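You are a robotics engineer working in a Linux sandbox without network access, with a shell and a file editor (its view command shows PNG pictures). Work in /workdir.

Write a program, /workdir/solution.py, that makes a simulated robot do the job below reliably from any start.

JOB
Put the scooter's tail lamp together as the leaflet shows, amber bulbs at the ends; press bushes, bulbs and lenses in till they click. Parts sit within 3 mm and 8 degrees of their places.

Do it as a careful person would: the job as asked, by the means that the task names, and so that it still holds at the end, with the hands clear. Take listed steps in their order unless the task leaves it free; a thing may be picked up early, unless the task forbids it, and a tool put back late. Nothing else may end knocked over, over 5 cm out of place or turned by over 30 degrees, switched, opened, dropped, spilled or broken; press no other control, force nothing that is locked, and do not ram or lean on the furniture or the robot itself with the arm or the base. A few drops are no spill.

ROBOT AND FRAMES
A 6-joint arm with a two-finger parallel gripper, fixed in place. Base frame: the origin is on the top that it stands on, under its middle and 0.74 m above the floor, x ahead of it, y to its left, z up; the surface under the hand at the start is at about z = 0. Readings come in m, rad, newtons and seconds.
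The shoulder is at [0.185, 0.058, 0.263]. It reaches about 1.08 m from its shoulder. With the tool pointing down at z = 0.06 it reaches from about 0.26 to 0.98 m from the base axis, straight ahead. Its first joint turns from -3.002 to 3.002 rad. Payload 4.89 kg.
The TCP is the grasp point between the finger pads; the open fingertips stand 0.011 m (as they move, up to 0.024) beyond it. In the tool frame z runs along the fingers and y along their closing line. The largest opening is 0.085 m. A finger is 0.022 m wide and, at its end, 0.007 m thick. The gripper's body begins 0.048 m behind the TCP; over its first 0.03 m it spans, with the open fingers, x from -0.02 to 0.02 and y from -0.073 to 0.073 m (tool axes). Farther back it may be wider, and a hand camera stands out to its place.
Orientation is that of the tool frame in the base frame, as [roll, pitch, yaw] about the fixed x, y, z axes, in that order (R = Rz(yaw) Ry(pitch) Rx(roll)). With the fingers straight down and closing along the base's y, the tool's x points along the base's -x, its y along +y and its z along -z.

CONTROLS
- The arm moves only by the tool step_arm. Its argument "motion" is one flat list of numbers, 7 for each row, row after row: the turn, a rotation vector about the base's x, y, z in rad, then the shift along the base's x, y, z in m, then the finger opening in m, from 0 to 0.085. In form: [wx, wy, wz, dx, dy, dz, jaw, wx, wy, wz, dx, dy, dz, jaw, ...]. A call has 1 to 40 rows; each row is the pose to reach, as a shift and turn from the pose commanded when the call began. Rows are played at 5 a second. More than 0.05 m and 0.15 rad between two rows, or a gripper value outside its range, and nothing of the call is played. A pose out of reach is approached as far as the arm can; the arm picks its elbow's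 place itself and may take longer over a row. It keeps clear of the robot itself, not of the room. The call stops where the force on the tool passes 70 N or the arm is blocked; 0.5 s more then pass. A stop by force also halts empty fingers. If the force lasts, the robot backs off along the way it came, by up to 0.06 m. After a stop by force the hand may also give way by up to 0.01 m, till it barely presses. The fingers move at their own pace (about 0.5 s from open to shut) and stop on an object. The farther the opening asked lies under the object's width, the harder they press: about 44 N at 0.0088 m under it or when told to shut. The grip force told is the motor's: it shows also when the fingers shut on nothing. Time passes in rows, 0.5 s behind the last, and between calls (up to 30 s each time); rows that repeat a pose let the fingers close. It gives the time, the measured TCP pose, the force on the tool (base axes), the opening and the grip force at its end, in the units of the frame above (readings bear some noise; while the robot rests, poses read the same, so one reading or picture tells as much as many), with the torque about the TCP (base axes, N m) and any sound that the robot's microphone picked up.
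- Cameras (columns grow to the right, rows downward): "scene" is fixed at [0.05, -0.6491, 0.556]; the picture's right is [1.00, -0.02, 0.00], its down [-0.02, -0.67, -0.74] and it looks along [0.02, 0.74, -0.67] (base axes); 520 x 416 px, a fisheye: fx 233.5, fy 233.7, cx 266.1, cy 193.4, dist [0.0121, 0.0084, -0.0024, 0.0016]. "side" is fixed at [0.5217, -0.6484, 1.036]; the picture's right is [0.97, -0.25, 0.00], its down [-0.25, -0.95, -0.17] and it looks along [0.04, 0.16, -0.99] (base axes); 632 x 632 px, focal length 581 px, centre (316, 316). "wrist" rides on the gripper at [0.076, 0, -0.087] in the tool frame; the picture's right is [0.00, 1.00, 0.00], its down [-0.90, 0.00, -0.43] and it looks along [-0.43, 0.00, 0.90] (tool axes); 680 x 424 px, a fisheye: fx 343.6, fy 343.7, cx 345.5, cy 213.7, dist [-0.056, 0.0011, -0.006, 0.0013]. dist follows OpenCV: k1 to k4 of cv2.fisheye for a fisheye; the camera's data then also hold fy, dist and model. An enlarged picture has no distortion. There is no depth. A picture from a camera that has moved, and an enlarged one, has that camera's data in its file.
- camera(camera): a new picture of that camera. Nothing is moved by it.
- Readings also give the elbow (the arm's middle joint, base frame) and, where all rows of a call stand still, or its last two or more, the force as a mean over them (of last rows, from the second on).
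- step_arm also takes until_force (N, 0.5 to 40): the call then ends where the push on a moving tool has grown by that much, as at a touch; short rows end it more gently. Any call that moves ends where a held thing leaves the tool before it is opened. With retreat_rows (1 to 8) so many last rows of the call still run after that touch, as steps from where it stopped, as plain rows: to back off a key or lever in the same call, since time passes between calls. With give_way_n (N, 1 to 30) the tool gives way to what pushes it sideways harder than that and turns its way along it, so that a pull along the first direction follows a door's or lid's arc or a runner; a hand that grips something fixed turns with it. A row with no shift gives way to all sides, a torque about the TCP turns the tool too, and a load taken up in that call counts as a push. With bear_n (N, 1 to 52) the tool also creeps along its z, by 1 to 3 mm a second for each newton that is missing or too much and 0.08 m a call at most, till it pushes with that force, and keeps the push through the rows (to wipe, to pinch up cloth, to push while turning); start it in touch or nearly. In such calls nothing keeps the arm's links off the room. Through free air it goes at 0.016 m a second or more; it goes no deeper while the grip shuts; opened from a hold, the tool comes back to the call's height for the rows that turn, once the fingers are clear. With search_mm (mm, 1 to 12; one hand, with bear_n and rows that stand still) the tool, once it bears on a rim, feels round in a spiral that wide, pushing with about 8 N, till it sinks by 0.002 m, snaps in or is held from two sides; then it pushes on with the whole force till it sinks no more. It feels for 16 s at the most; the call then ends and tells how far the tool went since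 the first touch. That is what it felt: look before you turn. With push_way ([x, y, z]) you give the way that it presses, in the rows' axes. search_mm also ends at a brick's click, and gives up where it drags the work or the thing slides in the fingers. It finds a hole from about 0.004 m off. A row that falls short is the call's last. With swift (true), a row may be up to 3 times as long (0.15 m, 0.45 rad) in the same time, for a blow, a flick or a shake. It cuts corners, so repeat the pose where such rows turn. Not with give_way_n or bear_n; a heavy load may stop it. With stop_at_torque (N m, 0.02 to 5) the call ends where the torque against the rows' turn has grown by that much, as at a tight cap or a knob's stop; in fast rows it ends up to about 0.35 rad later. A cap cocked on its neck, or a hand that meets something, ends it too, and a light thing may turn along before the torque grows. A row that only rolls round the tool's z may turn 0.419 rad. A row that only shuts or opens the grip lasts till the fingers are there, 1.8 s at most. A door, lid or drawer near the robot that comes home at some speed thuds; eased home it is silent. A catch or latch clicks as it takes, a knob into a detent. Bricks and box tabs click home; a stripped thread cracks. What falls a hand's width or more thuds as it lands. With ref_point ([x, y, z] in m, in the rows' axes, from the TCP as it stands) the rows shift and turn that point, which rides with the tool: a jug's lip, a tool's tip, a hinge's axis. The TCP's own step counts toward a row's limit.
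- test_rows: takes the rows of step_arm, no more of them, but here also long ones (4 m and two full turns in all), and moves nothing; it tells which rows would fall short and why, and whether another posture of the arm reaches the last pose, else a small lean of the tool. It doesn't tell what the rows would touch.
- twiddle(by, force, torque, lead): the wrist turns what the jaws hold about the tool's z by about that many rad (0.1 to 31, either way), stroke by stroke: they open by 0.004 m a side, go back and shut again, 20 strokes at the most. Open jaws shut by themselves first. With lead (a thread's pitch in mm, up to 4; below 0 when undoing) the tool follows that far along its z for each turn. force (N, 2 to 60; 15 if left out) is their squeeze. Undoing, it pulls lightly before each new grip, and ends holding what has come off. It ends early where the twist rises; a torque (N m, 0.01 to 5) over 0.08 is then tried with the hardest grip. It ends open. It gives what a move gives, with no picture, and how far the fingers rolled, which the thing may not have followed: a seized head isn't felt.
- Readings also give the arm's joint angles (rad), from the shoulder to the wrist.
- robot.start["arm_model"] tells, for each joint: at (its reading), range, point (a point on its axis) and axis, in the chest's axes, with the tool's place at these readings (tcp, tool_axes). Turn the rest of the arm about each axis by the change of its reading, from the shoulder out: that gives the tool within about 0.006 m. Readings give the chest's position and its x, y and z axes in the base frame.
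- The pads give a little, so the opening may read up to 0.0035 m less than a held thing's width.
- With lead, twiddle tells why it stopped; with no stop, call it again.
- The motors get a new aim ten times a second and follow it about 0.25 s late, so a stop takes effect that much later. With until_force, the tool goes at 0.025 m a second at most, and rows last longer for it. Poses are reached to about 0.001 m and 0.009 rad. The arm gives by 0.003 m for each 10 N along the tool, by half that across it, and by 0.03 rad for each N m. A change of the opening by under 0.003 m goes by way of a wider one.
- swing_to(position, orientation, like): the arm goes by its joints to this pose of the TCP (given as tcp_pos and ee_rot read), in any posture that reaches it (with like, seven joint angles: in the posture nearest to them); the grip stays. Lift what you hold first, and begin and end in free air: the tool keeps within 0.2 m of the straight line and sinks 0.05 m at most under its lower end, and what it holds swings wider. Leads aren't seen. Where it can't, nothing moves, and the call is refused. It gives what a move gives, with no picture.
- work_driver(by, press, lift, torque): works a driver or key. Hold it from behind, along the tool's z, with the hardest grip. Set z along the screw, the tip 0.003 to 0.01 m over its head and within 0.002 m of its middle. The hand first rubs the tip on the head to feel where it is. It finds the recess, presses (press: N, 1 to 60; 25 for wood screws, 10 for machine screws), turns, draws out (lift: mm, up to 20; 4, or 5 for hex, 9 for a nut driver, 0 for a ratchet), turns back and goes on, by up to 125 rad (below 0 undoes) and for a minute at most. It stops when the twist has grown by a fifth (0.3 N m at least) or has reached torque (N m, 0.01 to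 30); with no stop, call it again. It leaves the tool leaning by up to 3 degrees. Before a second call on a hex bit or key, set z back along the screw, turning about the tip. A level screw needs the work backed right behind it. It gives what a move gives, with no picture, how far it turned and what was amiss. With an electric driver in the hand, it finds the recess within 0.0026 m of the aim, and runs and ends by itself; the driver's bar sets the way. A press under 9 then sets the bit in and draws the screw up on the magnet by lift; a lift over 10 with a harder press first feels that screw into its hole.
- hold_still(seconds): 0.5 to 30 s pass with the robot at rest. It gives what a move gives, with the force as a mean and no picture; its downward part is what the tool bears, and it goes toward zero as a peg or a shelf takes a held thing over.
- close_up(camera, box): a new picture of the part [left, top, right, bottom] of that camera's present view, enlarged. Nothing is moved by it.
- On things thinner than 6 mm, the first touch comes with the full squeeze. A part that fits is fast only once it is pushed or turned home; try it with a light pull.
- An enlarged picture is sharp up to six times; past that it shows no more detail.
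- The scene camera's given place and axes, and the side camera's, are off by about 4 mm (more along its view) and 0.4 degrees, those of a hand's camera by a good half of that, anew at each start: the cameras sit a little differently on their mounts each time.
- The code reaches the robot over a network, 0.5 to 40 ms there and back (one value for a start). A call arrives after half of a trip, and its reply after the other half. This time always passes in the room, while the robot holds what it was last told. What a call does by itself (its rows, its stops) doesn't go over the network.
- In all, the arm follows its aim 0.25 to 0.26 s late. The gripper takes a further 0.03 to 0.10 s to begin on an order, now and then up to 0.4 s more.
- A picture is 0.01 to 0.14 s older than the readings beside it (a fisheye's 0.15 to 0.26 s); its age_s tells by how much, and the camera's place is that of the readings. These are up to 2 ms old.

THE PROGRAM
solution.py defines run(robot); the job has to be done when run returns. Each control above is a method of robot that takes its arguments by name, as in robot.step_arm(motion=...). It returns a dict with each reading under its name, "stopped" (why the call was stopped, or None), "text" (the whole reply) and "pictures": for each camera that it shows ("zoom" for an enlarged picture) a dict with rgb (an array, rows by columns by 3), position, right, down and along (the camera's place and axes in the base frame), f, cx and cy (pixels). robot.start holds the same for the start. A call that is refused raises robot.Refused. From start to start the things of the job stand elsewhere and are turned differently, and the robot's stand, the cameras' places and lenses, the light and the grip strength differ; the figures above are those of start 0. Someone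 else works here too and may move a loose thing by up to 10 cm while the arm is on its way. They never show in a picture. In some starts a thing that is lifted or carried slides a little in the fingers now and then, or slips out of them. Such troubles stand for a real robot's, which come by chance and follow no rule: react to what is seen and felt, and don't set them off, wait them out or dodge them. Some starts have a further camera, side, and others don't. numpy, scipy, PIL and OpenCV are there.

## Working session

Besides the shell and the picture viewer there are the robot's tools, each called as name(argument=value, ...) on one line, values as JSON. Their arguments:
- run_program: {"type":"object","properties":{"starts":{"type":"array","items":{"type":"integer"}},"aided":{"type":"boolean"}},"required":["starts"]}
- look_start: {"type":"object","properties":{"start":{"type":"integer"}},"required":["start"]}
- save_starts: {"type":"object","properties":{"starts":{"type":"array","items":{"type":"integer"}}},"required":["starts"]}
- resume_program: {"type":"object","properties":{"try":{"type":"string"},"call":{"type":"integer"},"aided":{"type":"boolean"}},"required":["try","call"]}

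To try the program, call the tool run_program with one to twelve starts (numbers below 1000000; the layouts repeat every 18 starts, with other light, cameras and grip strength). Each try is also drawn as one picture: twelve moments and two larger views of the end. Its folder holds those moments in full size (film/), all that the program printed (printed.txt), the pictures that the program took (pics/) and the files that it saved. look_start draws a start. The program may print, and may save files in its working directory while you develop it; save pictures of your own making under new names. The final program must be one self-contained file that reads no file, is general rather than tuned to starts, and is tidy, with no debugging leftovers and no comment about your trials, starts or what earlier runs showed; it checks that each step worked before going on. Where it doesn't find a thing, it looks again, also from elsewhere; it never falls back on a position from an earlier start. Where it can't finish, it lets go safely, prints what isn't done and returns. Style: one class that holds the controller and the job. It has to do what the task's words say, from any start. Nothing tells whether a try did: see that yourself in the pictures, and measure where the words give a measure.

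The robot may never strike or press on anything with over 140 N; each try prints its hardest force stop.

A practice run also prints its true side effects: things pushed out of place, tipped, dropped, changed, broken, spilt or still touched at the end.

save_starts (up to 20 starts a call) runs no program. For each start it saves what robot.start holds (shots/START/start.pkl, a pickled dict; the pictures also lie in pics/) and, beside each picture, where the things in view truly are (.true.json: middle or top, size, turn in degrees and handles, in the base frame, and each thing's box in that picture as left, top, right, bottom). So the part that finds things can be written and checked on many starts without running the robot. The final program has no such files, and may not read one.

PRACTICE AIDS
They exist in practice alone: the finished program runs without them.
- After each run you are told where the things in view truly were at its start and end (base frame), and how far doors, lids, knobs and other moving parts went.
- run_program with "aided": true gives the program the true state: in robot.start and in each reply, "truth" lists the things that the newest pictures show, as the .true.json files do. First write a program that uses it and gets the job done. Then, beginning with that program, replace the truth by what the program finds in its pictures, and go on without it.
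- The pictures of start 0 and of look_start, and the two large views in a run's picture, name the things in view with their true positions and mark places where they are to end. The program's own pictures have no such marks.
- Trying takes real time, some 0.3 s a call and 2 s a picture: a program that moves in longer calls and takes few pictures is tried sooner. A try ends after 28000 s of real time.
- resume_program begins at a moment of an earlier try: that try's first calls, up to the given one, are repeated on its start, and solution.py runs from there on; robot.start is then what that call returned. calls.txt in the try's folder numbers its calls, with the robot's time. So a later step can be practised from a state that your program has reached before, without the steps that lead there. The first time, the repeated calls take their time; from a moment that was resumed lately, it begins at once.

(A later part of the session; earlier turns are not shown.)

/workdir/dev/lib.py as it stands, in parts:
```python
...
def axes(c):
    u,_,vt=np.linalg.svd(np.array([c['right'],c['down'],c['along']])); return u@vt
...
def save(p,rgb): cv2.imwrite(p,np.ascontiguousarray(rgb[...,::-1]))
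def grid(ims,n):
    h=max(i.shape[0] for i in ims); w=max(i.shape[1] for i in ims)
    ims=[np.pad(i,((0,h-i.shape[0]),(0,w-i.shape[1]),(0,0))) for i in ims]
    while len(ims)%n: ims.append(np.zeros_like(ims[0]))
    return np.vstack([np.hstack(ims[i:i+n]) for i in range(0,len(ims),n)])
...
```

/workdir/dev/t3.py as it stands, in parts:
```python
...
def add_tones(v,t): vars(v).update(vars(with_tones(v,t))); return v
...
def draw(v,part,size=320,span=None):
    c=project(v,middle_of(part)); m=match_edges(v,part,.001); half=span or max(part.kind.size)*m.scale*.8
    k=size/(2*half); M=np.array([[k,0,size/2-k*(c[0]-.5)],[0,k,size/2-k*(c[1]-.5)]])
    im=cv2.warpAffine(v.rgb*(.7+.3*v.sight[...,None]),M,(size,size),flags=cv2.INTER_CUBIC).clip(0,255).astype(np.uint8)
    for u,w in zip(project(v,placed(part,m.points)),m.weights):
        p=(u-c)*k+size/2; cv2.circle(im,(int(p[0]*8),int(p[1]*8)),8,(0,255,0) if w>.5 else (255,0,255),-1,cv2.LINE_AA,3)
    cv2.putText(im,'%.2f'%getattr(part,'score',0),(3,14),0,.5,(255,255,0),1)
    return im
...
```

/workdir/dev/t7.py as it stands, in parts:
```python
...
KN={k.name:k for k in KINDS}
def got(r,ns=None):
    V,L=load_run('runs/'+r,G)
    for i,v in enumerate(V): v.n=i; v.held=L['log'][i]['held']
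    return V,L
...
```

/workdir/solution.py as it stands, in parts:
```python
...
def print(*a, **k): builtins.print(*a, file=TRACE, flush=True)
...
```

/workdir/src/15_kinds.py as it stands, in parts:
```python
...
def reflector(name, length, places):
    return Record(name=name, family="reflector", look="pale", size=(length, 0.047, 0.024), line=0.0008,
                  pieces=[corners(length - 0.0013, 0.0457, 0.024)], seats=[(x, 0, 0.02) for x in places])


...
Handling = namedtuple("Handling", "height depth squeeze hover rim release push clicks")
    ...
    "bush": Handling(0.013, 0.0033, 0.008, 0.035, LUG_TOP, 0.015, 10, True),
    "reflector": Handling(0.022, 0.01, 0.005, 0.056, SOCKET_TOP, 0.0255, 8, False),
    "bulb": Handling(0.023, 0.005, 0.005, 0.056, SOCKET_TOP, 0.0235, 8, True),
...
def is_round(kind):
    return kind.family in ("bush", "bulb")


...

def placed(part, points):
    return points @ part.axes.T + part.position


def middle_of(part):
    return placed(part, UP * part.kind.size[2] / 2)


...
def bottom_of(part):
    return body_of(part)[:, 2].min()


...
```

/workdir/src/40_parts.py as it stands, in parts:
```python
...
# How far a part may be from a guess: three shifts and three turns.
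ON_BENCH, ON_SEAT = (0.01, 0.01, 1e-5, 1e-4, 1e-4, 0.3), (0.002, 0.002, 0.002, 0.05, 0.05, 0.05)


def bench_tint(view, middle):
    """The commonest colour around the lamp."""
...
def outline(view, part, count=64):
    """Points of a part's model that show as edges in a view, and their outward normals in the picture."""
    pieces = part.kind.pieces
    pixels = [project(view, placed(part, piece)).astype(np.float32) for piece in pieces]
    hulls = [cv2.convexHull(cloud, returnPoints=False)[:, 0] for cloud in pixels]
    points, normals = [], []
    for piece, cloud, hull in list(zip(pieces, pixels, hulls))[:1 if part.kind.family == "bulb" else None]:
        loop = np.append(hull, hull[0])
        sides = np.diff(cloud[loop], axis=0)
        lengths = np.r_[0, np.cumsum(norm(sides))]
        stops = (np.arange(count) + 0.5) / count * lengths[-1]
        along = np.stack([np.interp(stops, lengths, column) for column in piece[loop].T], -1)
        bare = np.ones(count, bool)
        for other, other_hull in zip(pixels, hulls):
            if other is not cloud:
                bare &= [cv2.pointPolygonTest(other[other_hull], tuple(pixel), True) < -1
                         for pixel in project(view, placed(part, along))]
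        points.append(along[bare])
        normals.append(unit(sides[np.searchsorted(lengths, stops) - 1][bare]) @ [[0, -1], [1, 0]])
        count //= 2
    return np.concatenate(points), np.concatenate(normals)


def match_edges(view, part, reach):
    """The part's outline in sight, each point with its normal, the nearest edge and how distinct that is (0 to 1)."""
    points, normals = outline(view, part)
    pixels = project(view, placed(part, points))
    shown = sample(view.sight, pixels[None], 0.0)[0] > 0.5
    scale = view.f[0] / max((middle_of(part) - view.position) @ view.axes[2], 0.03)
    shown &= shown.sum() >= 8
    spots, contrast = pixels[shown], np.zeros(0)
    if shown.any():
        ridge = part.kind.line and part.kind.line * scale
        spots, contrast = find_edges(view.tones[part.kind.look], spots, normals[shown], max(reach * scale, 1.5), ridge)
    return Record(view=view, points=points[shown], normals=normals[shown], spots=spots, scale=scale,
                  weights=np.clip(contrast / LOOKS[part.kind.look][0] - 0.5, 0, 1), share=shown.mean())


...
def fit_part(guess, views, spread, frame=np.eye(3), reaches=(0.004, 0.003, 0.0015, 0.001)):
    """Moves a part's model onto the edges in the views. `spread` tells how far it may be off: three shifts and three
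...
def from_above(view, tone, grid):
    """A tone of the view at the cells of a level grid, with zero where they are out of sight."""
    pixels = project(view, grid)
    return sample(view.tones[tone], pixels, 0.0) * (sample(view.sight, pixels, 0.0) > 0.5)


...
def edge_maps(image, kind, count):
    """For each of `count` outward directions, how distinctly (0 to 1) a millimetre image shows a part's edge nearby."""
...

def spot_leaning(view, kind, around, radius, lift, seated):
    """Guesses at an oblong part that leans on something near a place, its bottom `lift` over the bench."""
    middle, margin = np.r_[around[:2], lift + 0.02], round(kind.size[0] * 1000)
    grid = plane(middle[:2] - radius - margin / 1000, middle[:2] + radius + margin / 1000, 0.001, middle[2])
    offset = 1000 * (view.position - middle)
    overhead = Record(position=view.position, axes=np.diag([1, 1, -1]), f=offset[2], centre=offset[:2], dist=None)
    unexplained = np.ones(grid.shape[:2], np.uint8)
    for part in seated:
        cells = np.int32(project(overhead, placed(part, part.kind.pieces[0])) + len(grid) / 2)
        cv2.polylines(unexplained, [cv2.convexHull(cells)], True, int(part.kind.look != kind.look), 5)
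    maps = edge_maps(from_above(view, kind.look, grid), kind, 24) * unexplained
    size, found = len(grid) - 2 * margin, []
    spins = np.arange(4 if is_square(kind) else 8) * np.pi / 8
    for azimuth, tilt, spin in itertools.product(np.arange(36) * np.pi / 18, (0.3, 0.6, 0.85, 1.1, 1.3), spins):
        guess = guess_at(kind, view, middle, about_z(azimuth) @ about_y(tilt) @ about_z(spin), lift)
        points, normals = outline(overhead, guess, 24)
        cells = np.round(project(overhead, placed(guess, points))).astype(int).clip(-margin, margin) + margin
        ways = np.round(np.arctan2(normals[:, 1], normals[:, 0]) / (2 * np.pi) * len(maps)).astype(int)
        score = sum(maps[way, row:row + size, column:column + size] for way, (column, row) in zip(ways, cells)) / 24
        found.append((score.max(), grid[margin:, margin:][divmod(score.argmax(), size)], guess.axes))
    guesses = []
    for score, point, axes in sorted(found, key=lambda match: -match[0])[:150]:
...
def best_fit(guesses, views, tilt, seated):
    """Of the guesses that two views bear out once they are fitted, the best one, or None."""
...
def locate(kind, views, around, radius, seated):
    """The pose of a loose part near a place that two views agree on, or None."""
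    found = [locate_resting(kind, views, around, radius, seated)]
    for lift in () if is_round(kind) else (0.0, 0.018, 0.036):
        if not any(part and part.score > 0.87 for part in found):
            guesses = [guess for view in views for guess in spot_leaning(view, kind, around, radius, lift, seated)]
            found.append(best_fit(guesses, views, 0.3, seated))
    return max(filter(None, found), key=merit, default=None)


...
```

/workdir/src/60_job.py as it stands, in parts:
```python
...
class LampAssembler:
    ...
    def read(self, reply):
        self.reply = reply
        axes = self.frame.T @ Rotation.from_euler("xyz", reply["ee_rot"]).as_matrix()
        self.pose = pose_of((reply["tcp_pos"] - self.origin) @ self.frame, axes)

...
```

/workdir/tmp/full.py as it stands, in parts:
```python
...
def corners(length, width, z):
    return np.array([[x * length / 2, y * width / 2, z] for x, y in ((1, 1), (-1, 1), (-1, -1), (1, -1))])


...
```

```bash
cd /workdir && python3 - <<'E'
def sub(path, old, new, n=1):
    s=open(path).read(); assert s.count(old)==n, (old, s.count(old)); open(path,'w').write(s.replace(old,new))
K='src/15_kinds.py'; J='src/60_job.py'; P='src/40_parts.py'
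sub(K,'Handling(0.022, 0.01, 0.005,','Handling(0.022, 0.01, 0.008,')
sub(K,'''    return Record(name=name, family="reflector", look="pale", size=(length, 0.047, 0.024), line=0.0008,
                  pieces=[corners(length - 0.0013, 0.0457, 0.024)], seats=[(x, 0, 0.02) for x in places])
''','''    underside = Record(look="pale", line=None, pieces=[corners(length - 0.014, 0.033, 0)])
    return Record(name=name, family="reflector", look="pale", size=(length, 0.047, 0.024), line=0.0008,
                  pieces=[corners(length - 0.0013, 0.0457, 0.024)], seats=[(x, 0, 0.02) for x in places],
                  underside=underside)
''')
sub(K,'''def placed(part, points):''','''def face_of(kind, tilt):
    """What shows of a kind at a tilt from upright: a reflector that has turned over hides its rim."""
    return kind.underside if kind.family == "reflector" and tilt > 2 else kind


def tilt_of(part):
    return np.arccos(part.axes[2, 2].clip(-1, 1))


def placed(part, points):''')
sub(P,'''    pieces = part.kind.pieces
''','''    pieces = face_of(part.kind, tilt_of(part)).pieces
''')
sub(P,'''        ridge = part.kind.line and part.kind.line * scale
''','''        line = face_of(part.kind, tilt_of(part)).line
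        ridge = line and line * scale
''')
sub(P,'''def spot_leaning(view, kind, around, radius, lift, seated):
    """Guesses at an oblong part that leans on something near a place, its bottom `lift` over the bench."""
''','''def spot_leaning(view, kind, around, radius, lift, tilts, seated):
    """Guesses at an oblong part near a place that has one of some tilts, its bottom `lift` over the bench."""
''')
sub(P,'edge_maps(from_above(view, kind.look, grid), kind, 24)','edge_maps(from_above(view, kind.look, grid), face_of(kind, tilts[0]), 24)')
sub(P,'(0.3, 0.6, 0.85, 1.1, 1.3), spins)','tilts, spins)')
sub(P,'''    for lift in () if is_round(kind) else (0.0, 0.018, 0.036):
        if not any(part and part.score > 0.87 for part in found):
            guesses = [guess for view in views for guess in spot_leaning(view, kind, around, radius, lift, seated)]
            found.append(best_fit(guesses, views, 0.3, seated))
''','''    ranges = [] if is_round(kind) else [LEANING, OVERTURNED] if kind.family == "reflector" else [LEANING]
    for lift, tilts in itertools.product((0.0, 0.018, 0.036), ranges):
        if not any(part and part.score > 0.87 for part in found):
            guesses = sum((spot_leaning(view, kind, around, radius, lift, tilts, seated) for view in views), [])
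            found.append(best_fit(guesses, views, 0.3, seated))
''')
sub(P,'''ON_BENCH, ON_SEAT =''','''ON_BENCH, ON_SEAT =''')
sub(P,'''(0.002, 0.002, 0.002, 0.05, 0.05, 0.05)
''','''(0.002, 0.002, 0.002, 0.05, 0.05, 0.05)
# The tilts that are tried for a part that has fallen.
LEANING, OVERTURNED = (0.3, 0.6, 0.85, 1.1, 1.3), (3.1, 2.85, 2.6)
''')
E
cat > dev/t34.py <<'E'
import sys,time; sys.path.insert(0,'dev')
from t7 import *
I=[]
for r,n,name,c in (('041_start91',110,'long reflector',(-159,39,15)),('039_start0',47,'square reflector',(24,-83,21)),('039_start3',54,'square reflector',(-209,21,10))):
    V,L=got(r); k=KN[name]; vs=[add_tones(V[i],L['tint']) for i in range(n,n+4)]; del V
    c=np.array(c)/1e3; best=None
    for i,v in enumerate(vs):
      gs=spot_leaning(v,k,c+[.02,.01,0],.06,0,OVERTURNED,[])
      for g in gs[:4]:
        fs=[fit_part(g,[v,w],(0.005, 0.005, 0.005, .3,.3, 0.2)) for w in vs if w is not v]; f=max(fs,key=lambda f:f.score)
        if f.score>.5 or g is gs[0]: print(r,i,round(g.rough,2),middle_of(g)*1e3,middle_of(f)*1e3,f.axes[:,2],np.array([f.scores for f in fs]).ravel(),round(bottom_of(f)*1e3,1))
        if best is None or f.score>best.score: best=f
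    I+=[draw(v,best,260) for v in vs]
save('tmp/a.png',grid(I,4))
E
OMP_NUM_THREADS=1 python3 dev/t34.py
```

```text
041_start91 0 1.0 [-160.86   37.24   15.89] [-159.3    38.02   19.88] [-0.1  -0.08 -0.99] [0.6  0.61 0.61 0.86 0.51 0.84] 4.8
041_start91 0 1.0 [-155.55   37.8    21.27] [-158.9    38.24   20.52] [-0.07 -0.07 -0.99] [0.63 0.58 0.62 0.88 0.54 0.83] 5.9
041_start91 1 1.0 [-158.34   39.76   16.68] [-157.85   38.08   19.35] [ 0.07  0.03 -1.  ] [0.57 0.63 0.5  0.83 0.47 0.76] 4.8
041_start91 1 0.99 [-161.24   37.53   14.26] [-158.53   38.33   18.38] [-0.03 -0.02 -1.  ] [0.61 0.59 0.5  0.83 0.29 0.75] 5.2
041_start91 2 1.0 [-160.77   38.4    26.32] [-159.2    38.06   20.34] [-0.1  -0.08 -0.99] [0.86 0.64 0.77 0.42 0.84 0.45] 5.1
041_start91 2 1.0 [-158.35   38.64   26.95] [-158.32   38.35   22.7 ] [ 0.02 -0.15 -0.99] [0.84 0.64 0.87 0.49 0.63 0.72] 3.5
041_start91 2 1.0 [-156.55   40.35   22.31] [-158.31   38.53   22.15] [ 0.01 -0.12 -0.99] [0.91 0.62 0.85 0.5  0.56 0.78] 4.3
041_start91 2 0.95 [-160.6    39.11   17.62] [-159.25   38.13   20.1 ] [-0.1  -0.07 -0.99] [0.87 0.61 0.86 0.49 0.57 0.78] 5.0
041_start91 3 0.87 [-160.61   36.93   14.71] [-158.36   38.05   17.1 ] [-0.02 -0.04 -1.  ] [0.83 0.51 0.78 0.3  0.79 0.56] 3.4
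041_start91 3 0.77 [-156.64   37.69   19.63] [-157.24   38.26   18.24] [ 0.   -0.03 -1.  ] [0.85 0.53 0.34 0.47 0.36 0.13] 4.6
039_start0 0 0.98 [ 24.58 -82.15  20.4 ] [ 24.05 -82.7   24.28] [ 0.1  -0.43 -0.9 ] [0.49 0.76 0.66 0.42 0.46 0.76] 0.3
039_start0 1 1.0 [ 24.77 -82.11  19.92] [ 23.22 -82.64  24.05] [-0.19 -0.4  -0.9 ] [0.76 0.49 0.76 0.47 0.5  0.75] 0.5
039_start0 2 0.84 [  39.7  -123.9    20.79] [  39.75 -122.17   20.93] [ 0.    0.45 -0.89] [0.7  0.2  0.7  0.14 0.68 0.  ] -2.1
039_start0 3 1.0 [ 22.38 -78.05  29.89] [ 22.43 -78.27  31.97] [-0.67 -0.24 -0.7 ] [0.4  0.45 0.46 0.51 0.5  0.35] 0.1
039_start0 3 0.96 [ 21.37 -76.01  28.55] [ 22.35 -76.82  34.69] [-0.75 -0.19 -0.63] [0.61 0.38 0.53 0.53 0.52 0.33] 1.9
039_start3 0 0.84 [-205.98   25.64   24.32] [-207.95   21.21   15.04] [-0.09  0.04 -1.  ] [0.86 0.6  0.78 0.72 0.63 0.81] -0.1
039_start3 0 0.83 [-210.05   19.4    21.63] [-208.12   21.02   14.56] [-0.08  0.02 -1.  ] [0.91 0.6  0.75 0.72 0.63 0.83] -0.1
039_start3 1 1.0 [-208.8    18.47   14.02] [-207.72   20.93   15.22] [-0.08  0.08 -0.99] [0.58 0.94 0.76 0.59 0.51 0.86] -0.3
039_start3 1 0.99 [-209.83   13.72   21.73] [-203.93   16.52   22.05] [-0.02  0.01 -1.  ] [0.99 0.78 0.78 0.59 0.51 0.86] 9.5
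039_start3 1 0.95 [-207.86   18.14   21.49] [-203.91   16.59   22.05] [-0.02  0.01 -1.  ] [0.99 0.78 0.75 0.61 0.51 0.85] 9.4
039_start3 2 1.0 [-209.18   18.79   13.72] [-208.4    19.9    12.93] [-0.06 -0.   -1.  ] [0.72 0.74 0.61 0.74 0.75 0.78] -0.8
039_start3 2 0.99 [-204.73   21.31   18.32] [-208.09   20.97   14.55] [-0.08  0.03 -1.  ] [0.74 0.74 0.63 0.73 0.74 0.81] -0.1
039_start3 2 0.91 [-206.62   17.53   20.16] [-207.68   19.69   13.56] [-0.06 -0.   -1.  ] [0.69 0.78 0.61 0.76 0.74 0.79] -0.1
039_start3 3 0.98 [-205.05   14.68   15.01] [-207.79   19.65   13.41] [-0.06 -0.01 -1.  ] [0.51 0.51 0.87 0.5  0.78 0.74] -0.2
```

View /workdir/tmp/a.png

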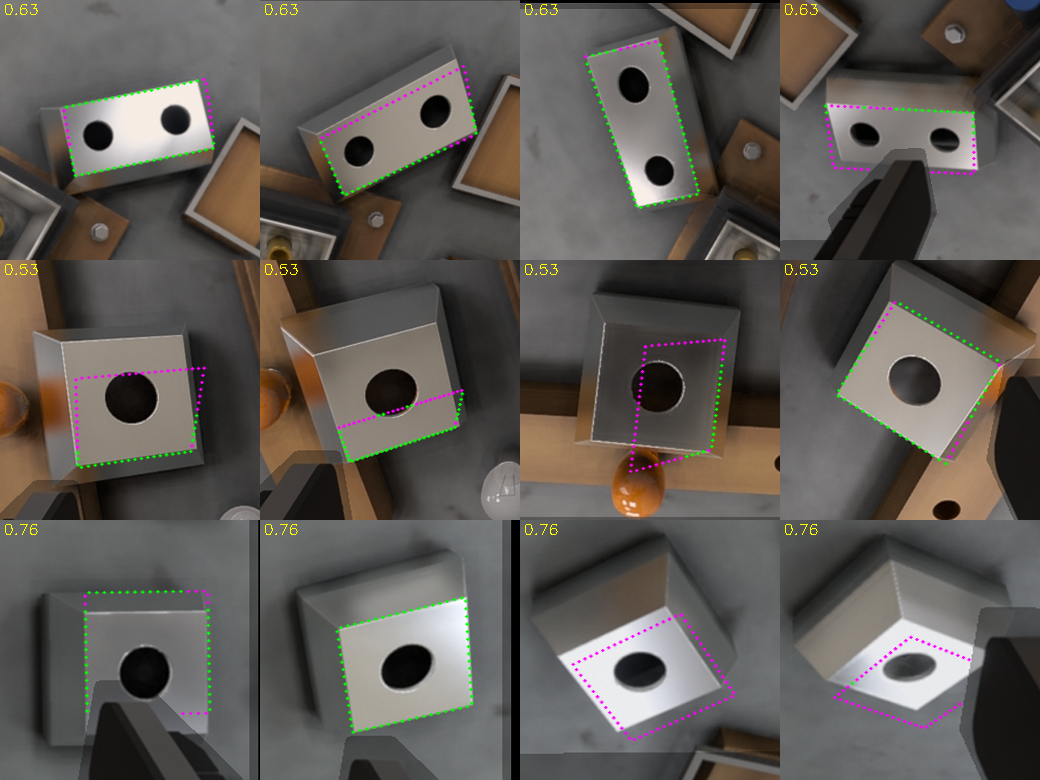

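```bash
cd /workdir; wc -l src/*.py; cat src/00_head.py src/10_geometry.py src/15_kinds.py
```

```text
   25 src/00_head.py
  134 src/10_geometry.py
  208 src/15_kinds.py
   68 src/20_camera.py
   98 src/30_lamp.py
  300 src/40_parts.py
   93 src/50_bench.py
  806 src/60_job.py
 1732 total
"""Puts a scooter's tail lamp together: bushes, reflectors, bulbs, seals and lenses, in the leaflet's order.

All looking is done with the wrist camera. Once the lamp is found, everything is reckoned in the lamp's
frame: the origin is on the bench under its middle, x runs along it and y points to its lugs.
Lengths are in metres, angles in radians, forces in newtons.
"""
import itertools
from collections import namedtuple
from contextlib import suppress
from types import SimpleNamespace as Record

import cv2
import numpy as np
from scipy.optimize import least_squares
from scipy.spatial.transform import Rotation

# The housing, in the lamp's frame.
SOCKETS, SOCKET_TOP, SOCKET_BORE, SOCKET_WIDTH = (-0.081, -0.02, 0.02, 0.081), 0.034, 0.0092, 0.0147
LUGS, LUG_Y, LUG_TOP = (-0.062, 0.062), 0.047, 0.023
COLLAR_TOP = 0.04

# The fingers' largest opening.
WIDEST = 0.085


# ---------------------------------------------------------------- geometry

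UP = np.array([0.0, 0.0, 1.0])
DOWNWARD = np.diag([-1.0, 1.0, -1.0])


def wrap(angle, period=2 * np.pi):
    return (angle + period / 2) % period - period / 2


def norm(vectors):
    return np.linalg.norm(vectors, axis=-1)


def unit(vectors):
    return vectors / (norm(vectors)[..., None] + 1e-12)


def apart(first, second):
    """The distance between points or poses as seen from above."""
    return norm(first[..., :2] - second[..., :2])


def changed(record, **fields):
    return Record(**{**vars(record), **fields})


def about_z(angle):
    c, s = np.cos(angle), np.sin(angle)
    return np.array([[c, -s, 0.0], [s, c, 0.0], [0.0, 0.0, 1.0]])


def about_y(angle):
    c, s = np.cos(angle), np.sin(angle)
    return np.array([[c, 0.0, s], [0.0, 1.0, 0.0], [-s, 0.0, c]])


def turn(rotvec):
    return Rotation.from_rotvec(rotvec).as_matrix()


def turn_between(first, second):
    return Rotation.from_matrix(second @ first.T).as_rotvec()


def tool_axes(poses):
    """A pose is x, y, z, heading, lean and roll. The camera faces the heading; a lean tips the fingers that way too."""
    matrices = Rotation.from_euler("ZYX", np.reshape(poses, (-1, 6))[:, 3:] * [1, -1, 1]).as_matrix() @ DOWNWARD
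    return matrices.reshape(*np.shape(poses)[:-1], 3, 3)


def pose_of(position, axes):
    x, y, z = (axes @ DOWNWARD).T
    return np.r_[position, np.arctan2(x[1], x[0]), np.arcsin(x[2].clip(-1, 1)), np.arctan2(y[2], z[2])]


def in_tool_frames(poses, points):
    """Where points that ride with the tool are at each of several poses."""
    return points @ tool_axes(poses).transpose(0, 2, 1) + poses[:, None, :3]


def shifted(poses, shift):
    return poses + np.r_[shift, 0, 0, 0]


def raised(poses, height):
    return shifted(poses, UP * height)


def drawn_back(pose, height):
    """The pose taken up by a height, square to the fingers' closing line."""
    across = tool_axes(pose)[:, 1]
    way = UP - across[2] * across
    return shifted(pose, way * height / way[2])


def poses_over(places, height, headings, lean=0.0):
    """Poses at one height and lean over several places."""
    return np.column_stack(np.broadcast_arrays(places[:, 0], places[:, 1], height, headings, lean, 0.0))


def steps(start, end, length, angle=0.135):
    """Poses along a straight move, the start left out."""
    way = end - start
    count = int(np.ceil(max(norm(way[:3]) / length, norm(way[3:]) / angle, 1)))
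    return start + way * np.arange(1, count + 1)[:, None] / count


def steps_through(bends, length, angle):
    return np.vstack([steps(start, end, length, angle) for start, end in zip(bends, bends[1:])])


def ranked(options, costs, usable):
    """The usable options, cheapest first."""
    return options[usable][np.argsort(costs[usable])]


def ring(radius, z, count=32):
    angles = np.arange(count) * 2 * np.pi / count
    return np.stack([radius * np.cos(angles), radius * np.sin(angles), np.full(count, z)], -1)


def corners(length, width, z):
    return np.array([[x * length / 2, y * width / 2, z] for x, y in ((1, 1), (-1, 1), (-1, -1), (1, -1))])


def along_edges(points):
    """The points of a loop, with more put between them."""
    return np.concatenate([points + (np.roll(points, 1, 0) - points) * share for share in (0, 0.25, 0.5, 0.75)])


def fingertip(opening):
    """How far the fingertips stand beyond the TCP; they swing on parallel links."""
    return np.sqrt(0.0575 ** 2 - (opening / 2 - 0.0057) ** 2) - 0.033


def finger_points(opening):
    """Points on the outside of the finger at +y, in the tool frame."""
    sections = ((0.0, 0.011, 0.0075), (0.008, 0.011, 0.0075), (0.016, 0.011, 0.009), (0.026, 0.011, 0.012),
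                (0.036, 0.0135, 0.016), (0.045, 0.0195, 0.031), (0.057, 0.0195, 0.033))
    return np.array([[x * half, opening / 2 + y * thick, fingertip(opening) - back]
                     for back, half, thick in sections for x in (-1, -0.33, 0.33, 1) for y in (0, 1)])


def hand_balls(opening):
    """The fingers and the rest of the hand as balls (x, y, z, radius) in the tool frame."""
    balls = [(x, side * y, z, 0) for x, y, z in finger_points(opening) for side in (-1, 1)]
    balls += [(0, 0, z, 0.045) for z in np.arange(-0.095, -0.2, -0.025)] + [(0, 0, -0.242, 0.066)]
    balls += [(x, y, z, 0.012) for x in (-0.008, 0.008) for y in (-0.063, 0.063) for z in (-0.055, -0.072, -0.088)]
    balls += [(-0.054, y, z, 0.008) for y in (-0.017, 0, 0.017) for z in (-0.082, -0.1, -0.12)]
    balls += [(x, y, z, 0.009) for y in (-0.011, 0.011) for x, z in ((0.075, -0.084), (0.095, -0.094), (0.086, -0.115))]
    return np.array(balls)


# ---------------------------------------------------------------- the parts
# A part is a kind with a position (the middle of its foot) and axes. A kind's pieces are convex clouds of
# points as the camera sees them; with a `line` (a half width) it shows as a bright rim instead of a patch.

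def lathe(*profile):
    return np.concatenate([ring(radius, z, 24) for radius, z in profile])


def bush():
    head = lathe((0.009, 0.0086), (0.009, 0.0172), (0.0085, 0.0177))
    return Record(name="blue bush", family="bush", look="blue", size=(0.017, 0.017, 0.018), line=None,
                  pieces=[head, lathe((0.0049, 0), (0.0049, 0.0086))], seats=[(x, LUG_Y, 0.015) for x in LUGS])


def reflector(name, length, places):
    underside = Record(look="pale", line=None, pieces=[corners(length - 0.014, 0.033, 0)])
    return Record(name=name, family="reflector", look="pale", size=(length, 0.047, 0.024), line=0.0008,
                  pieces=[corners(length - 0.0013, 0.0457, 0.024)], seats=[(x, 0, 0.02) for x in places],
                  underside=underside)


def bulb(name, look, radius, places):
    profile = ((0.6, 0.0125), (0.89, 0.018), (0.99, 0.0215), (1, 0.024), (0.96, 0.0275), (0.78, 0.031), (0.36, 0.0335))
    glass = lathe(*[(radius * share, z) for share, z in profile])
    return Record(name=name, family="bulb", look=look, size=(0.017, 0.017, 0.033), line=None,
                  pieces=[glass, lathe((0.0045, 0), (0.0045, 0.012))], seats=[(x, 0, 0.0235) for x in places])


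def seal(name, length, places):
    return Record(name=name, family="seal", look="pale", size=(length, 0.059, 0.003), line=0.0015,
                  pieces=[corners(length - 0.0028, 0.0562, 0.0033)], seats=[(x, 0, 0.034) for x in places])


def lens(name, look, length, places):
    sections = [corners(length - inset - a, 0.058 - inset - b, z) for a, b in ((0, 0.003), (0.003, 0))
                for inset, z in ((0.0006, 0), (0.0006, 0.0242), (0.0028, 0.027))]
    return Record(name=name, family="lens", look=look, size=(length, 0.058, 0.027), line=None,
                  pieces=[np.concatenate(sections)], seats=[(x, 0, 0.037) for x in places])


# The kinds, in the order in which they go in.
ENDS = (SOCKETS[0], SOCKETS[-1])
KINDS = [bush(),
         reflector("square reflector", 0.047, ENDS), reflector("long reflector", 0.083, [0]),
         bulb("amber bulb", "amber", 0.0085, ENDS), bulb("clear bulb", "pale", 0.0087, SOCKETS[1:3]),
         seal("square seal", 0.059, ENDS), seal("long seal", 0.095, [0]),
         lens("amber lens", "amber", 0.058, ENDS), lens("red lens", "red", 0.094, [0])]


# For each family: the height on the part that the pads take, how far the tips reach past that, how far the fingers
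# are told to close under its width, the heights of its foot while it is looked at over its seat, on first touching
# that and when it is let go, the push, and whether it clicks.
Handling = namedtuple("Handling", "height depth squeeze hover rim release push clicks")
HANDLING = {
    "bush": Handling(0.013, 0.0033, 0.008, 0.035, LUG_TOP, 0.015, 10, True),
    "reflector": Handling(0.022, 0.01, 0.008, 0.056, SOCKET_TOP, 0.0255, 8, False),
    "bulb": Handling(0.023, 0.005, 0.005, 0.056, SOCKET_TOP, 0.0235, 8, True),
    "seal": Handling(0.0015, 0.0045, 0.004, 0.07, COLLAR_TOP, 0.034, 6, False),
    "lens": Handling(0.016, 0.006, 0.008, 0.07, COLLAR_TOP, 0.037, 12, True),
}

# How far from upright a round part lies once it has fallen over.
LYING = {"bush": (np.pi / 2, 1.08), "bulb": (1.39, 1.55)}
# The leans of the hand that are tried where it cannot grip from straight above.
LEANS = [0] + [sign * lean for lean in (0.2, 0.35, 0.5, 0.62, 0.7, 0.785, 0.9) for sign in (1, -1)]


def is_round(kind):
    return kind.family in ("bush", "bulb")


def is_square(kind):
    return kind.size[0] == kind.size[1]


def is_upright(part):
    return part.axes[2, 2] > 0.97


def face_of(kind, tilt):
    """What shows of a kind at a tilt from upright: a reflector that has turned over hides its rim."""
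    return kind.underside if kind.family == "reflector" and tilt > 2 else kind


def tilt_of(part):
    return np.arccos(part.axes[2, 2].clip(-1, 1))


def placed(part, points):
    return points @ part.axes.T + part.position


def middle_of(part):
    return placed(part, UP * part.kind.size[2] / 2)


def moved(part, change):
    """The part shifted by change[:3] and turned about its middle by change[3:]."""
    spin, middle = turn(change[3:]), middle_of(part)
    return changed(part, position=middle + change[:3] + spin @ (part.position - middle), axes=spin @ part.axes)


def body_of(part):
    """Points that enclose a part."""
    length, width, height = part.kind.size
    if is_round(part.kind):
        return placed(part, np.concatenate(part.kind.pieces).clip(None, height))
    taper = 0.014 if part.kind.family == "reflector" else 0
    return placed(part, np.concatenate([corners(length - taper, width - taper, 0), corners(length, width, height)]))


def bottom_of(part):
    return body_of(part)[:, 2].min()


def top_of(part):
    return body_of(part)[:, 2].max()


def is_on_bench(part):
    return bottom_of(part) < 0.003


def is_on_rest(part):
    return part.kind.family == "seal" and is_upright(part) and 0.004 < part.position[2] < 0.016


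def is_over_lamp(point):
    return abs(point[0]) < 0.113 and abs(point[1]) < 0.031


def is_home(part, ideal):
    askew = turn_between(ideal.axes, part.axes)
    askew[2] = 0 if is_round(part.kind) else wrap(askew[2], np.pi / 2 if is_square(part.kind) else np.pi)
    most_off, most_askew = (0.0028, 0.08) if part.kind.family == "seal" else (0.0021, 0.045)
    return norm(middle_of(part) - middle_of(ideal)) < most_off and norm(askew) < most_askew


def seen_from(pose, part):
    """A part's place in the tool frame."""
    axes = tool_axes(pose)
    return Record(kind=part.kind, position=(part.position - pose[:3]) @ axes, axes=axes.T @ part.axes)


def carried_at(pose, held):
    """Where a part that is given in the tool frame is with the tool at a pose."""
    axes = tool_axes(pose)
    return Record(kind=held.kind, position=pose[:3] + axes @ held.position, axes=axes @ held.axes)


def squared_up(held):
    """The same part in the tool frame, with its y along the fingers' closing line as far as its symmetry allows."""
    z, lines = held.axes[:, 2], held.axes.T[0 if is_square(held.kind) else 1:2]
    ways = [np.array([0, 1, 0]) - z[1] * z] if is_round(held.kind) else [*lines, *-lines]
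    y = unit(max(ways, key=lambda way: way[1]))
    return Record(kind=held.kind, position=held.position, axes=np.stack([np.cross(y, z), y, z], -1))


def holds_on(part, span, plain):
    """The ways to set the pads across a span of a part (its whole width, or one side of its rim), as
    (x, y, z, heading, roll, skew, cost). The skew is the part of the roll that does not follow the part's own slope;
    plain ways have no roll."""
    kind = part.kind
    middle = placed(part, UP * (HANDLING[kind.family].height + 0.002 * min(part.axes[2, 2], 0)))
    if is_round(kind) and abs(part.axes[2, 2]) >= 0.97:
        return [(*middle, heading, 0, 0, 0) for heading in np.arange(24) * np.pi / 12]
    if is_round(kind):
        headings = np.arctan2(part.axes[1, 2], part.axes[0, 2]) + np.array([0, np.pi])
        return [(*middle, way + off, 0, 0, 8 * abs(off)) for way in headings for off in (0, 0.3, -0.3, 0.6, -0.6)]
    holds, skews = [], [0] if plain else [0, 0.1, -0.1]
    for axis in (0, 1) if span < kind.size[1] or (is_square(kind) and not is_on_rest(part)) else (1,):
        line, aside = part.axes[:, axis], (kind.size[axis] - span) / 2
        holds += [(*middle + side * line, np.arctan2(-x, y), 0 if plain else np.arcsin(z) + skew, skew, 20 * abs(skew))
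                  for x, y, z in (line, -line) for side in {aside, -aside} for skew in skews]
    return holds


def pinched(part):
    """Where a part that is given in the tool frame ends up once the pads have centred it and squared its sides."""
    height, z = HANDLING[part.kind.family].height, part.axes[:, 2]
    contact = placed(part, UP * height) * [1, 0, 1]
    z = z if part.kind.family == "bulb" else unit(z * [1, 0, 1])
    y = unit([0, 1, 0] - z[1] * z)
    return Record(kind=part.kind, position=contact - z * height, axes=np.stack([np.cross(y, z), y, z], -1))


def pose_holding(held, position, heading, tilt=0.0):
    """The tool's pose that has a held part's foot at a position, tilted toward the heading."""
    axes = about_z(heading) @ about_y(tilt) @ held.axes.T
    return pose_of(position - axes @ held.position, axes)


def resting_pose(held, span):
    """The cost of setting a held part down, and the tool's pose for doing so at the origin. The part is stood
    upright if the hand allows; else a round one is laid on its side, or tipped far enough to fall there."""
    lying = LYING.get(held.kind.family, ())[:1]
    balls = hand_balls(span)
    options = []
    for tilt in [0] + [sign * (angle + more) for angle in lying for more in (0, 0.3) for sign in (1, -1)]:
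        pose = pose_holding(held, np.zeros(3), 0.0, tilt)
        pose[2] -= bottom_of(carried_at(pose, held))
        drop = max(0.0008 - (in_tool_frames(pose[None], balls[:, :3])[0, :, 2] - balls[:, 3]).min(), 0)
        harmless = 0.012 if held.kind.family == "seal" else 0.006 if tilt else 0.0005
        if drop <= harmless and tool_axes(pose)[2, 2] < -0.53:
            options.append((3 * abs(tilt) + 500 * drop + abs(pose[4]), raised(pose, drop)))
    return min(options, key=lambda option: option[0], default=(np.inf, None))
```

```bash
cd /workdir; cat src/20_camera.py src/30_lamp.py
```

```text
# ---------------------------------------------------------------- pictures
# A view is a picture with its camera: position, axes (rows right, down, along), f and centre.

def project(view, points):
    local = (points - view.position) @ view.axes.T
    if view.dist is None:
        scale = 1 / np.maximum(local[..., 2], 1e-3)
    else:
        radius = np.hypot(local[..., 0], local[..., 1]) + 1e-12
        angle = np.arctan2(radius, local[..., 2])
        bent = np.minimum(angle, 1.3) ** 2
        scale = angle * np.polyval([*view.dist[::-1], 1.0], bent) / radius
    return local[..., :2] * scale[..., None] * view.f + view.centre


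def remounted(view, error):
    """The view with its camera shifted and turned, both along the camera's own axes."""
    return changed(view, position=view.position + error[:3] @ view.axes, axes=turn(error[3:6]).T @ view.axes)


def sample(image, pixels, outside=None):
    """Bilinear values of an image at an array of pixel positions."""
    grid = (pixels - 0.5).astype(np.float32).reshape(-1, pixels.shape[-2], 2)
    border = cv2.BORDER_REPLICATE if outside is None else cv2.BORDER_CONSTANT
    values = cv2.remap(image, grid, None, cv2.INTER_LINEAR, borderMode=border, borderValue=outside or 0)
    return values.reshape(*pixels.shape[:-1], *image.shape[2:])


def plane(low, high, cell, z):
    """Middles of the cells of a level grid, as rows (y) by columns (x) by 3."""
    x, y = np.meshgrid(*(np.arange(a + cell / 2, b, cell) for a, b in zip(low, high)))
    return np.stack([x, y, np.full_like(x, z)], -1)


def blur(image, sigma):
    return cv2.GaussianBlur(image, (0, 0), sigma)


def disc(radius):
    return cv2.getStructuringElement(cv2.MORPH_ELLIPSE, (2 * int(radius) + 1,) * 2)


def peaks(score, spacing, least):
    """Rows and columns of the local maxima above `least`, best first."""
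    rows, columns = np.nonzero((score >= cv2.dilate(score, np.ones((spacing, spacing), np.uint8))) & (score > least))
    order = np.argsort(-score[rows, columns])
    return rows[order], columns[order]


def find_edges(image, pixels, normals, reach, ridge=None):
    """Near each pixel, the spot along its normal where the image falls most steeply (or, given a
    ridge's half width in pixels, where a bright line lies). Gives the spots and their contrasts."""
    flank, half = 10, round(4 * (ridge or 0))
    if ridge:
        side = np.full(flank, -0.5 / flank)
        kernel = np.r_[side, np.full(2 * half + 1, 1 / (2 * half + 1)), side]
    else:
        kernel = np.r_[np.ones(flank), 0, -np.ones(flank)] / flank
    count = int(4 * reach) + 1 + half + flank
    offsets = np.arange(-count, count + 1) / 4
    contrast = cv2.filter2D(sample(image, pixels[:, None] + offsets[:, None] * normals[:, None]), -1, kernel[None])
    is_peak = contrast >= cv2.dilate(contrast, np.ones((1, 3), np.uint8))
    rated = np.where(is_peak & (abs(offsets) <= reach), contrast * np.exp(-0.5 * (offsets / reach) ** 2), 0)
    best, rows = rated.argmax(1), np.arange(len(pixels))
    found = rated[rows, best] > 0
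    return pixels + (offsets[best] * found)[:, None] * normals, contrast[rows, best] * found


# ---------------------------------------------------------------- finding the lamp

def brassiness(view):
    return (view.rgb[..., 0] + view.rgb[..., 1]) / 2 - view.rgb[..., 2]


def socket_rings(view, low, high, cell):
    """Places in the plane of the sockets' rims where a brass ring stands out from black, with their scores."""
    grid = plane(low, high, cell, SOCKET_TOP)
    pixels = project(view, grid)
    brass = sample(brassiness(view) / (view.rgb.mean(-1) + 60), pixels, outside=0.0)
    size = int(0.014 / cell)
    radius = np.hypot(*np.mgrid[-size:size + 1, -size:size + 1]) * cell
    rim = (abs(radius - 0.006) < 0.0013).astype(np.float32)
    around = (abs(radius - 0.0115) < 0.002).astype(np.float32)
    bore = (radius < 0.003).astype(np.float32)
    score = cv2.filter2D(brass, -1, rim / rim.sum() - 0.75 * around / around.sum() - 0.25 * bore / bore.sum())
    rows, columns = peaks(score, int(0.02 / cell) | 1, 0.08)
    return grid[rows, columns][:80], score[rows, columns][:80]


def lamp_candidates(view, low, high, cell):
    """Rows of four rings spaced like the sockets in a black housing, as (score, middle, yaw), best first."""
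    rings, scores = socket_rings(view, low, high, cell)
    light = view.rgb.mean(-1)
    floor = np.array([[x, y, SOCKET_TOP] for x in (-0.097, -0.065, -0.035, 0, 0.035, 0.065, 0.097)
                      for y in (-0.016, 0.016)])
    found = []
    for i, j in itertools.combinations(range(len(rings)), 2):
        span = rings[j] - rings[i]
        if abs(norm(span) - 2 * SOCKETS[-1]) > 14 * cell:
            continue
        middle, yaw = (rings[i] + rings[j]) / 2, np.arctan2(span[1], span[0])
        misses = np.array([norm(rings - middle - x * unit(span)) for x in SOCKETS])
        darkness = np.median(sample(light, project(view, floor @ about_z(yaw).T + middle * [1, 1, 0])))
        if misses.min(1).max() < 9 * cell and darkness < 0.75 * np.median(light[light > 15]):
            found.append((scores[misses.argmin(1)].min(), middle * [1, 1, 0], yaw))
    return sorted(found, key=lambda candidate: -candidate[0])


def facing_lugs(view, middle, yaw):
    """Of the two ways along the lamp, the one that has the black lugs on its left."""
    spots = np.concatenate([ring(0.008, LUG_TOP, 12) + [x, LUG_Y, 0] for x in LUGS])

    def brightness(angle):
        return sample(view.rgb[..., 0].copy(), project(view, spots @ about_z(angle).T + middle)).mean()

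    return min((yaw, wrap(yaw + np.pi)), key=brightness)


def calibrate(views, middle, yaw):
    """Fits the lamp's place and the camera's mounting error to the sockets' rims in several views.
    Gives the middle, the yaw, the error and the remaining misfit in pixels."""
    centres = np.array([[x, 0, SOCKET_TOP] for x in SOCKETS])
    spread = np.array([0.003] * 3 + [0.005] * 3 + [1, 1, 0.002, 1])
    state = np.r_[np.zeros(6), middle, yaw]
    prior = state.copy()

    def pixels(view, x, points):
        return project(remounted(view, x), points @ about_z(x[9]).T + x[6:9])

    def solve(misfits):
        return least_squares(lambda x: np.r_[misfits(x), 0.3 * (x - prior) / spread], state,
                             x_scale=0.001, loss="soft_l1", f_scale=0.5).x

    seen = []
    for view in views:
        rings, _ = socket_rings(view, middle[:2] - 0.11, middle[:2] + 0.11, 0.0005)
        for centre in centres:
            misses = norm(rings - about_z(yaw) @ centre - middle)
            if len(rings) and misses.min() < 0.012:
                seen.append((view, centre, project(view, rings[misses.argmin()])))
    if len(seen) < 10:
        return middle, yaw, np.zeros(6), np.inf
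    state = solve(lambda x: np.concatenate([pixels(view, x, centre) - pixel for view, centre, pixel in seen]))

    rims = [(centre + ring(radius, 0), way * ring(1, 0)) for centre in centres
            for radius, way in ((SOCKET_BORE / 2, -1), (SOCKET_WIDTH / 2, 1))]
    points, outward = (np.concatenate(column) for column in zip(*rims))
    images = [np.log(blur(view.rgb[..., :2].mean(-1), 0.7) + 30) for view in views]
    for reach in (3.0, 2.0, 2.0):
        edges = []
        for view, image in zip(views, images):
            at = pixels(view, state, points)
            along = unit(pixels(view, state, points + 1e-4 * np.cross(outward, UP)) - at)
            normals = along[:, ::-1] * [1, -1]
            normals *= np.sign(((pixels(view, state, points + 1e-4 * outward) - at) * normals).sum(1))[:, None]
            spots, contrast = find_edges(image, at, normals, reach)
            edges.append((view, spots, normals * np.clip(contrast / 0.25, 0, 1)[:, None]))

        def misfits(x):
            return np.concatenate([((pixels(view, x, points) - spots) * normals).sum(1)
                                   for view, spots, normals in edges])

        state = solve(misfits)
    return state[6:9], state[9], state[:6], np.median(abs(misfits(state)))
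```

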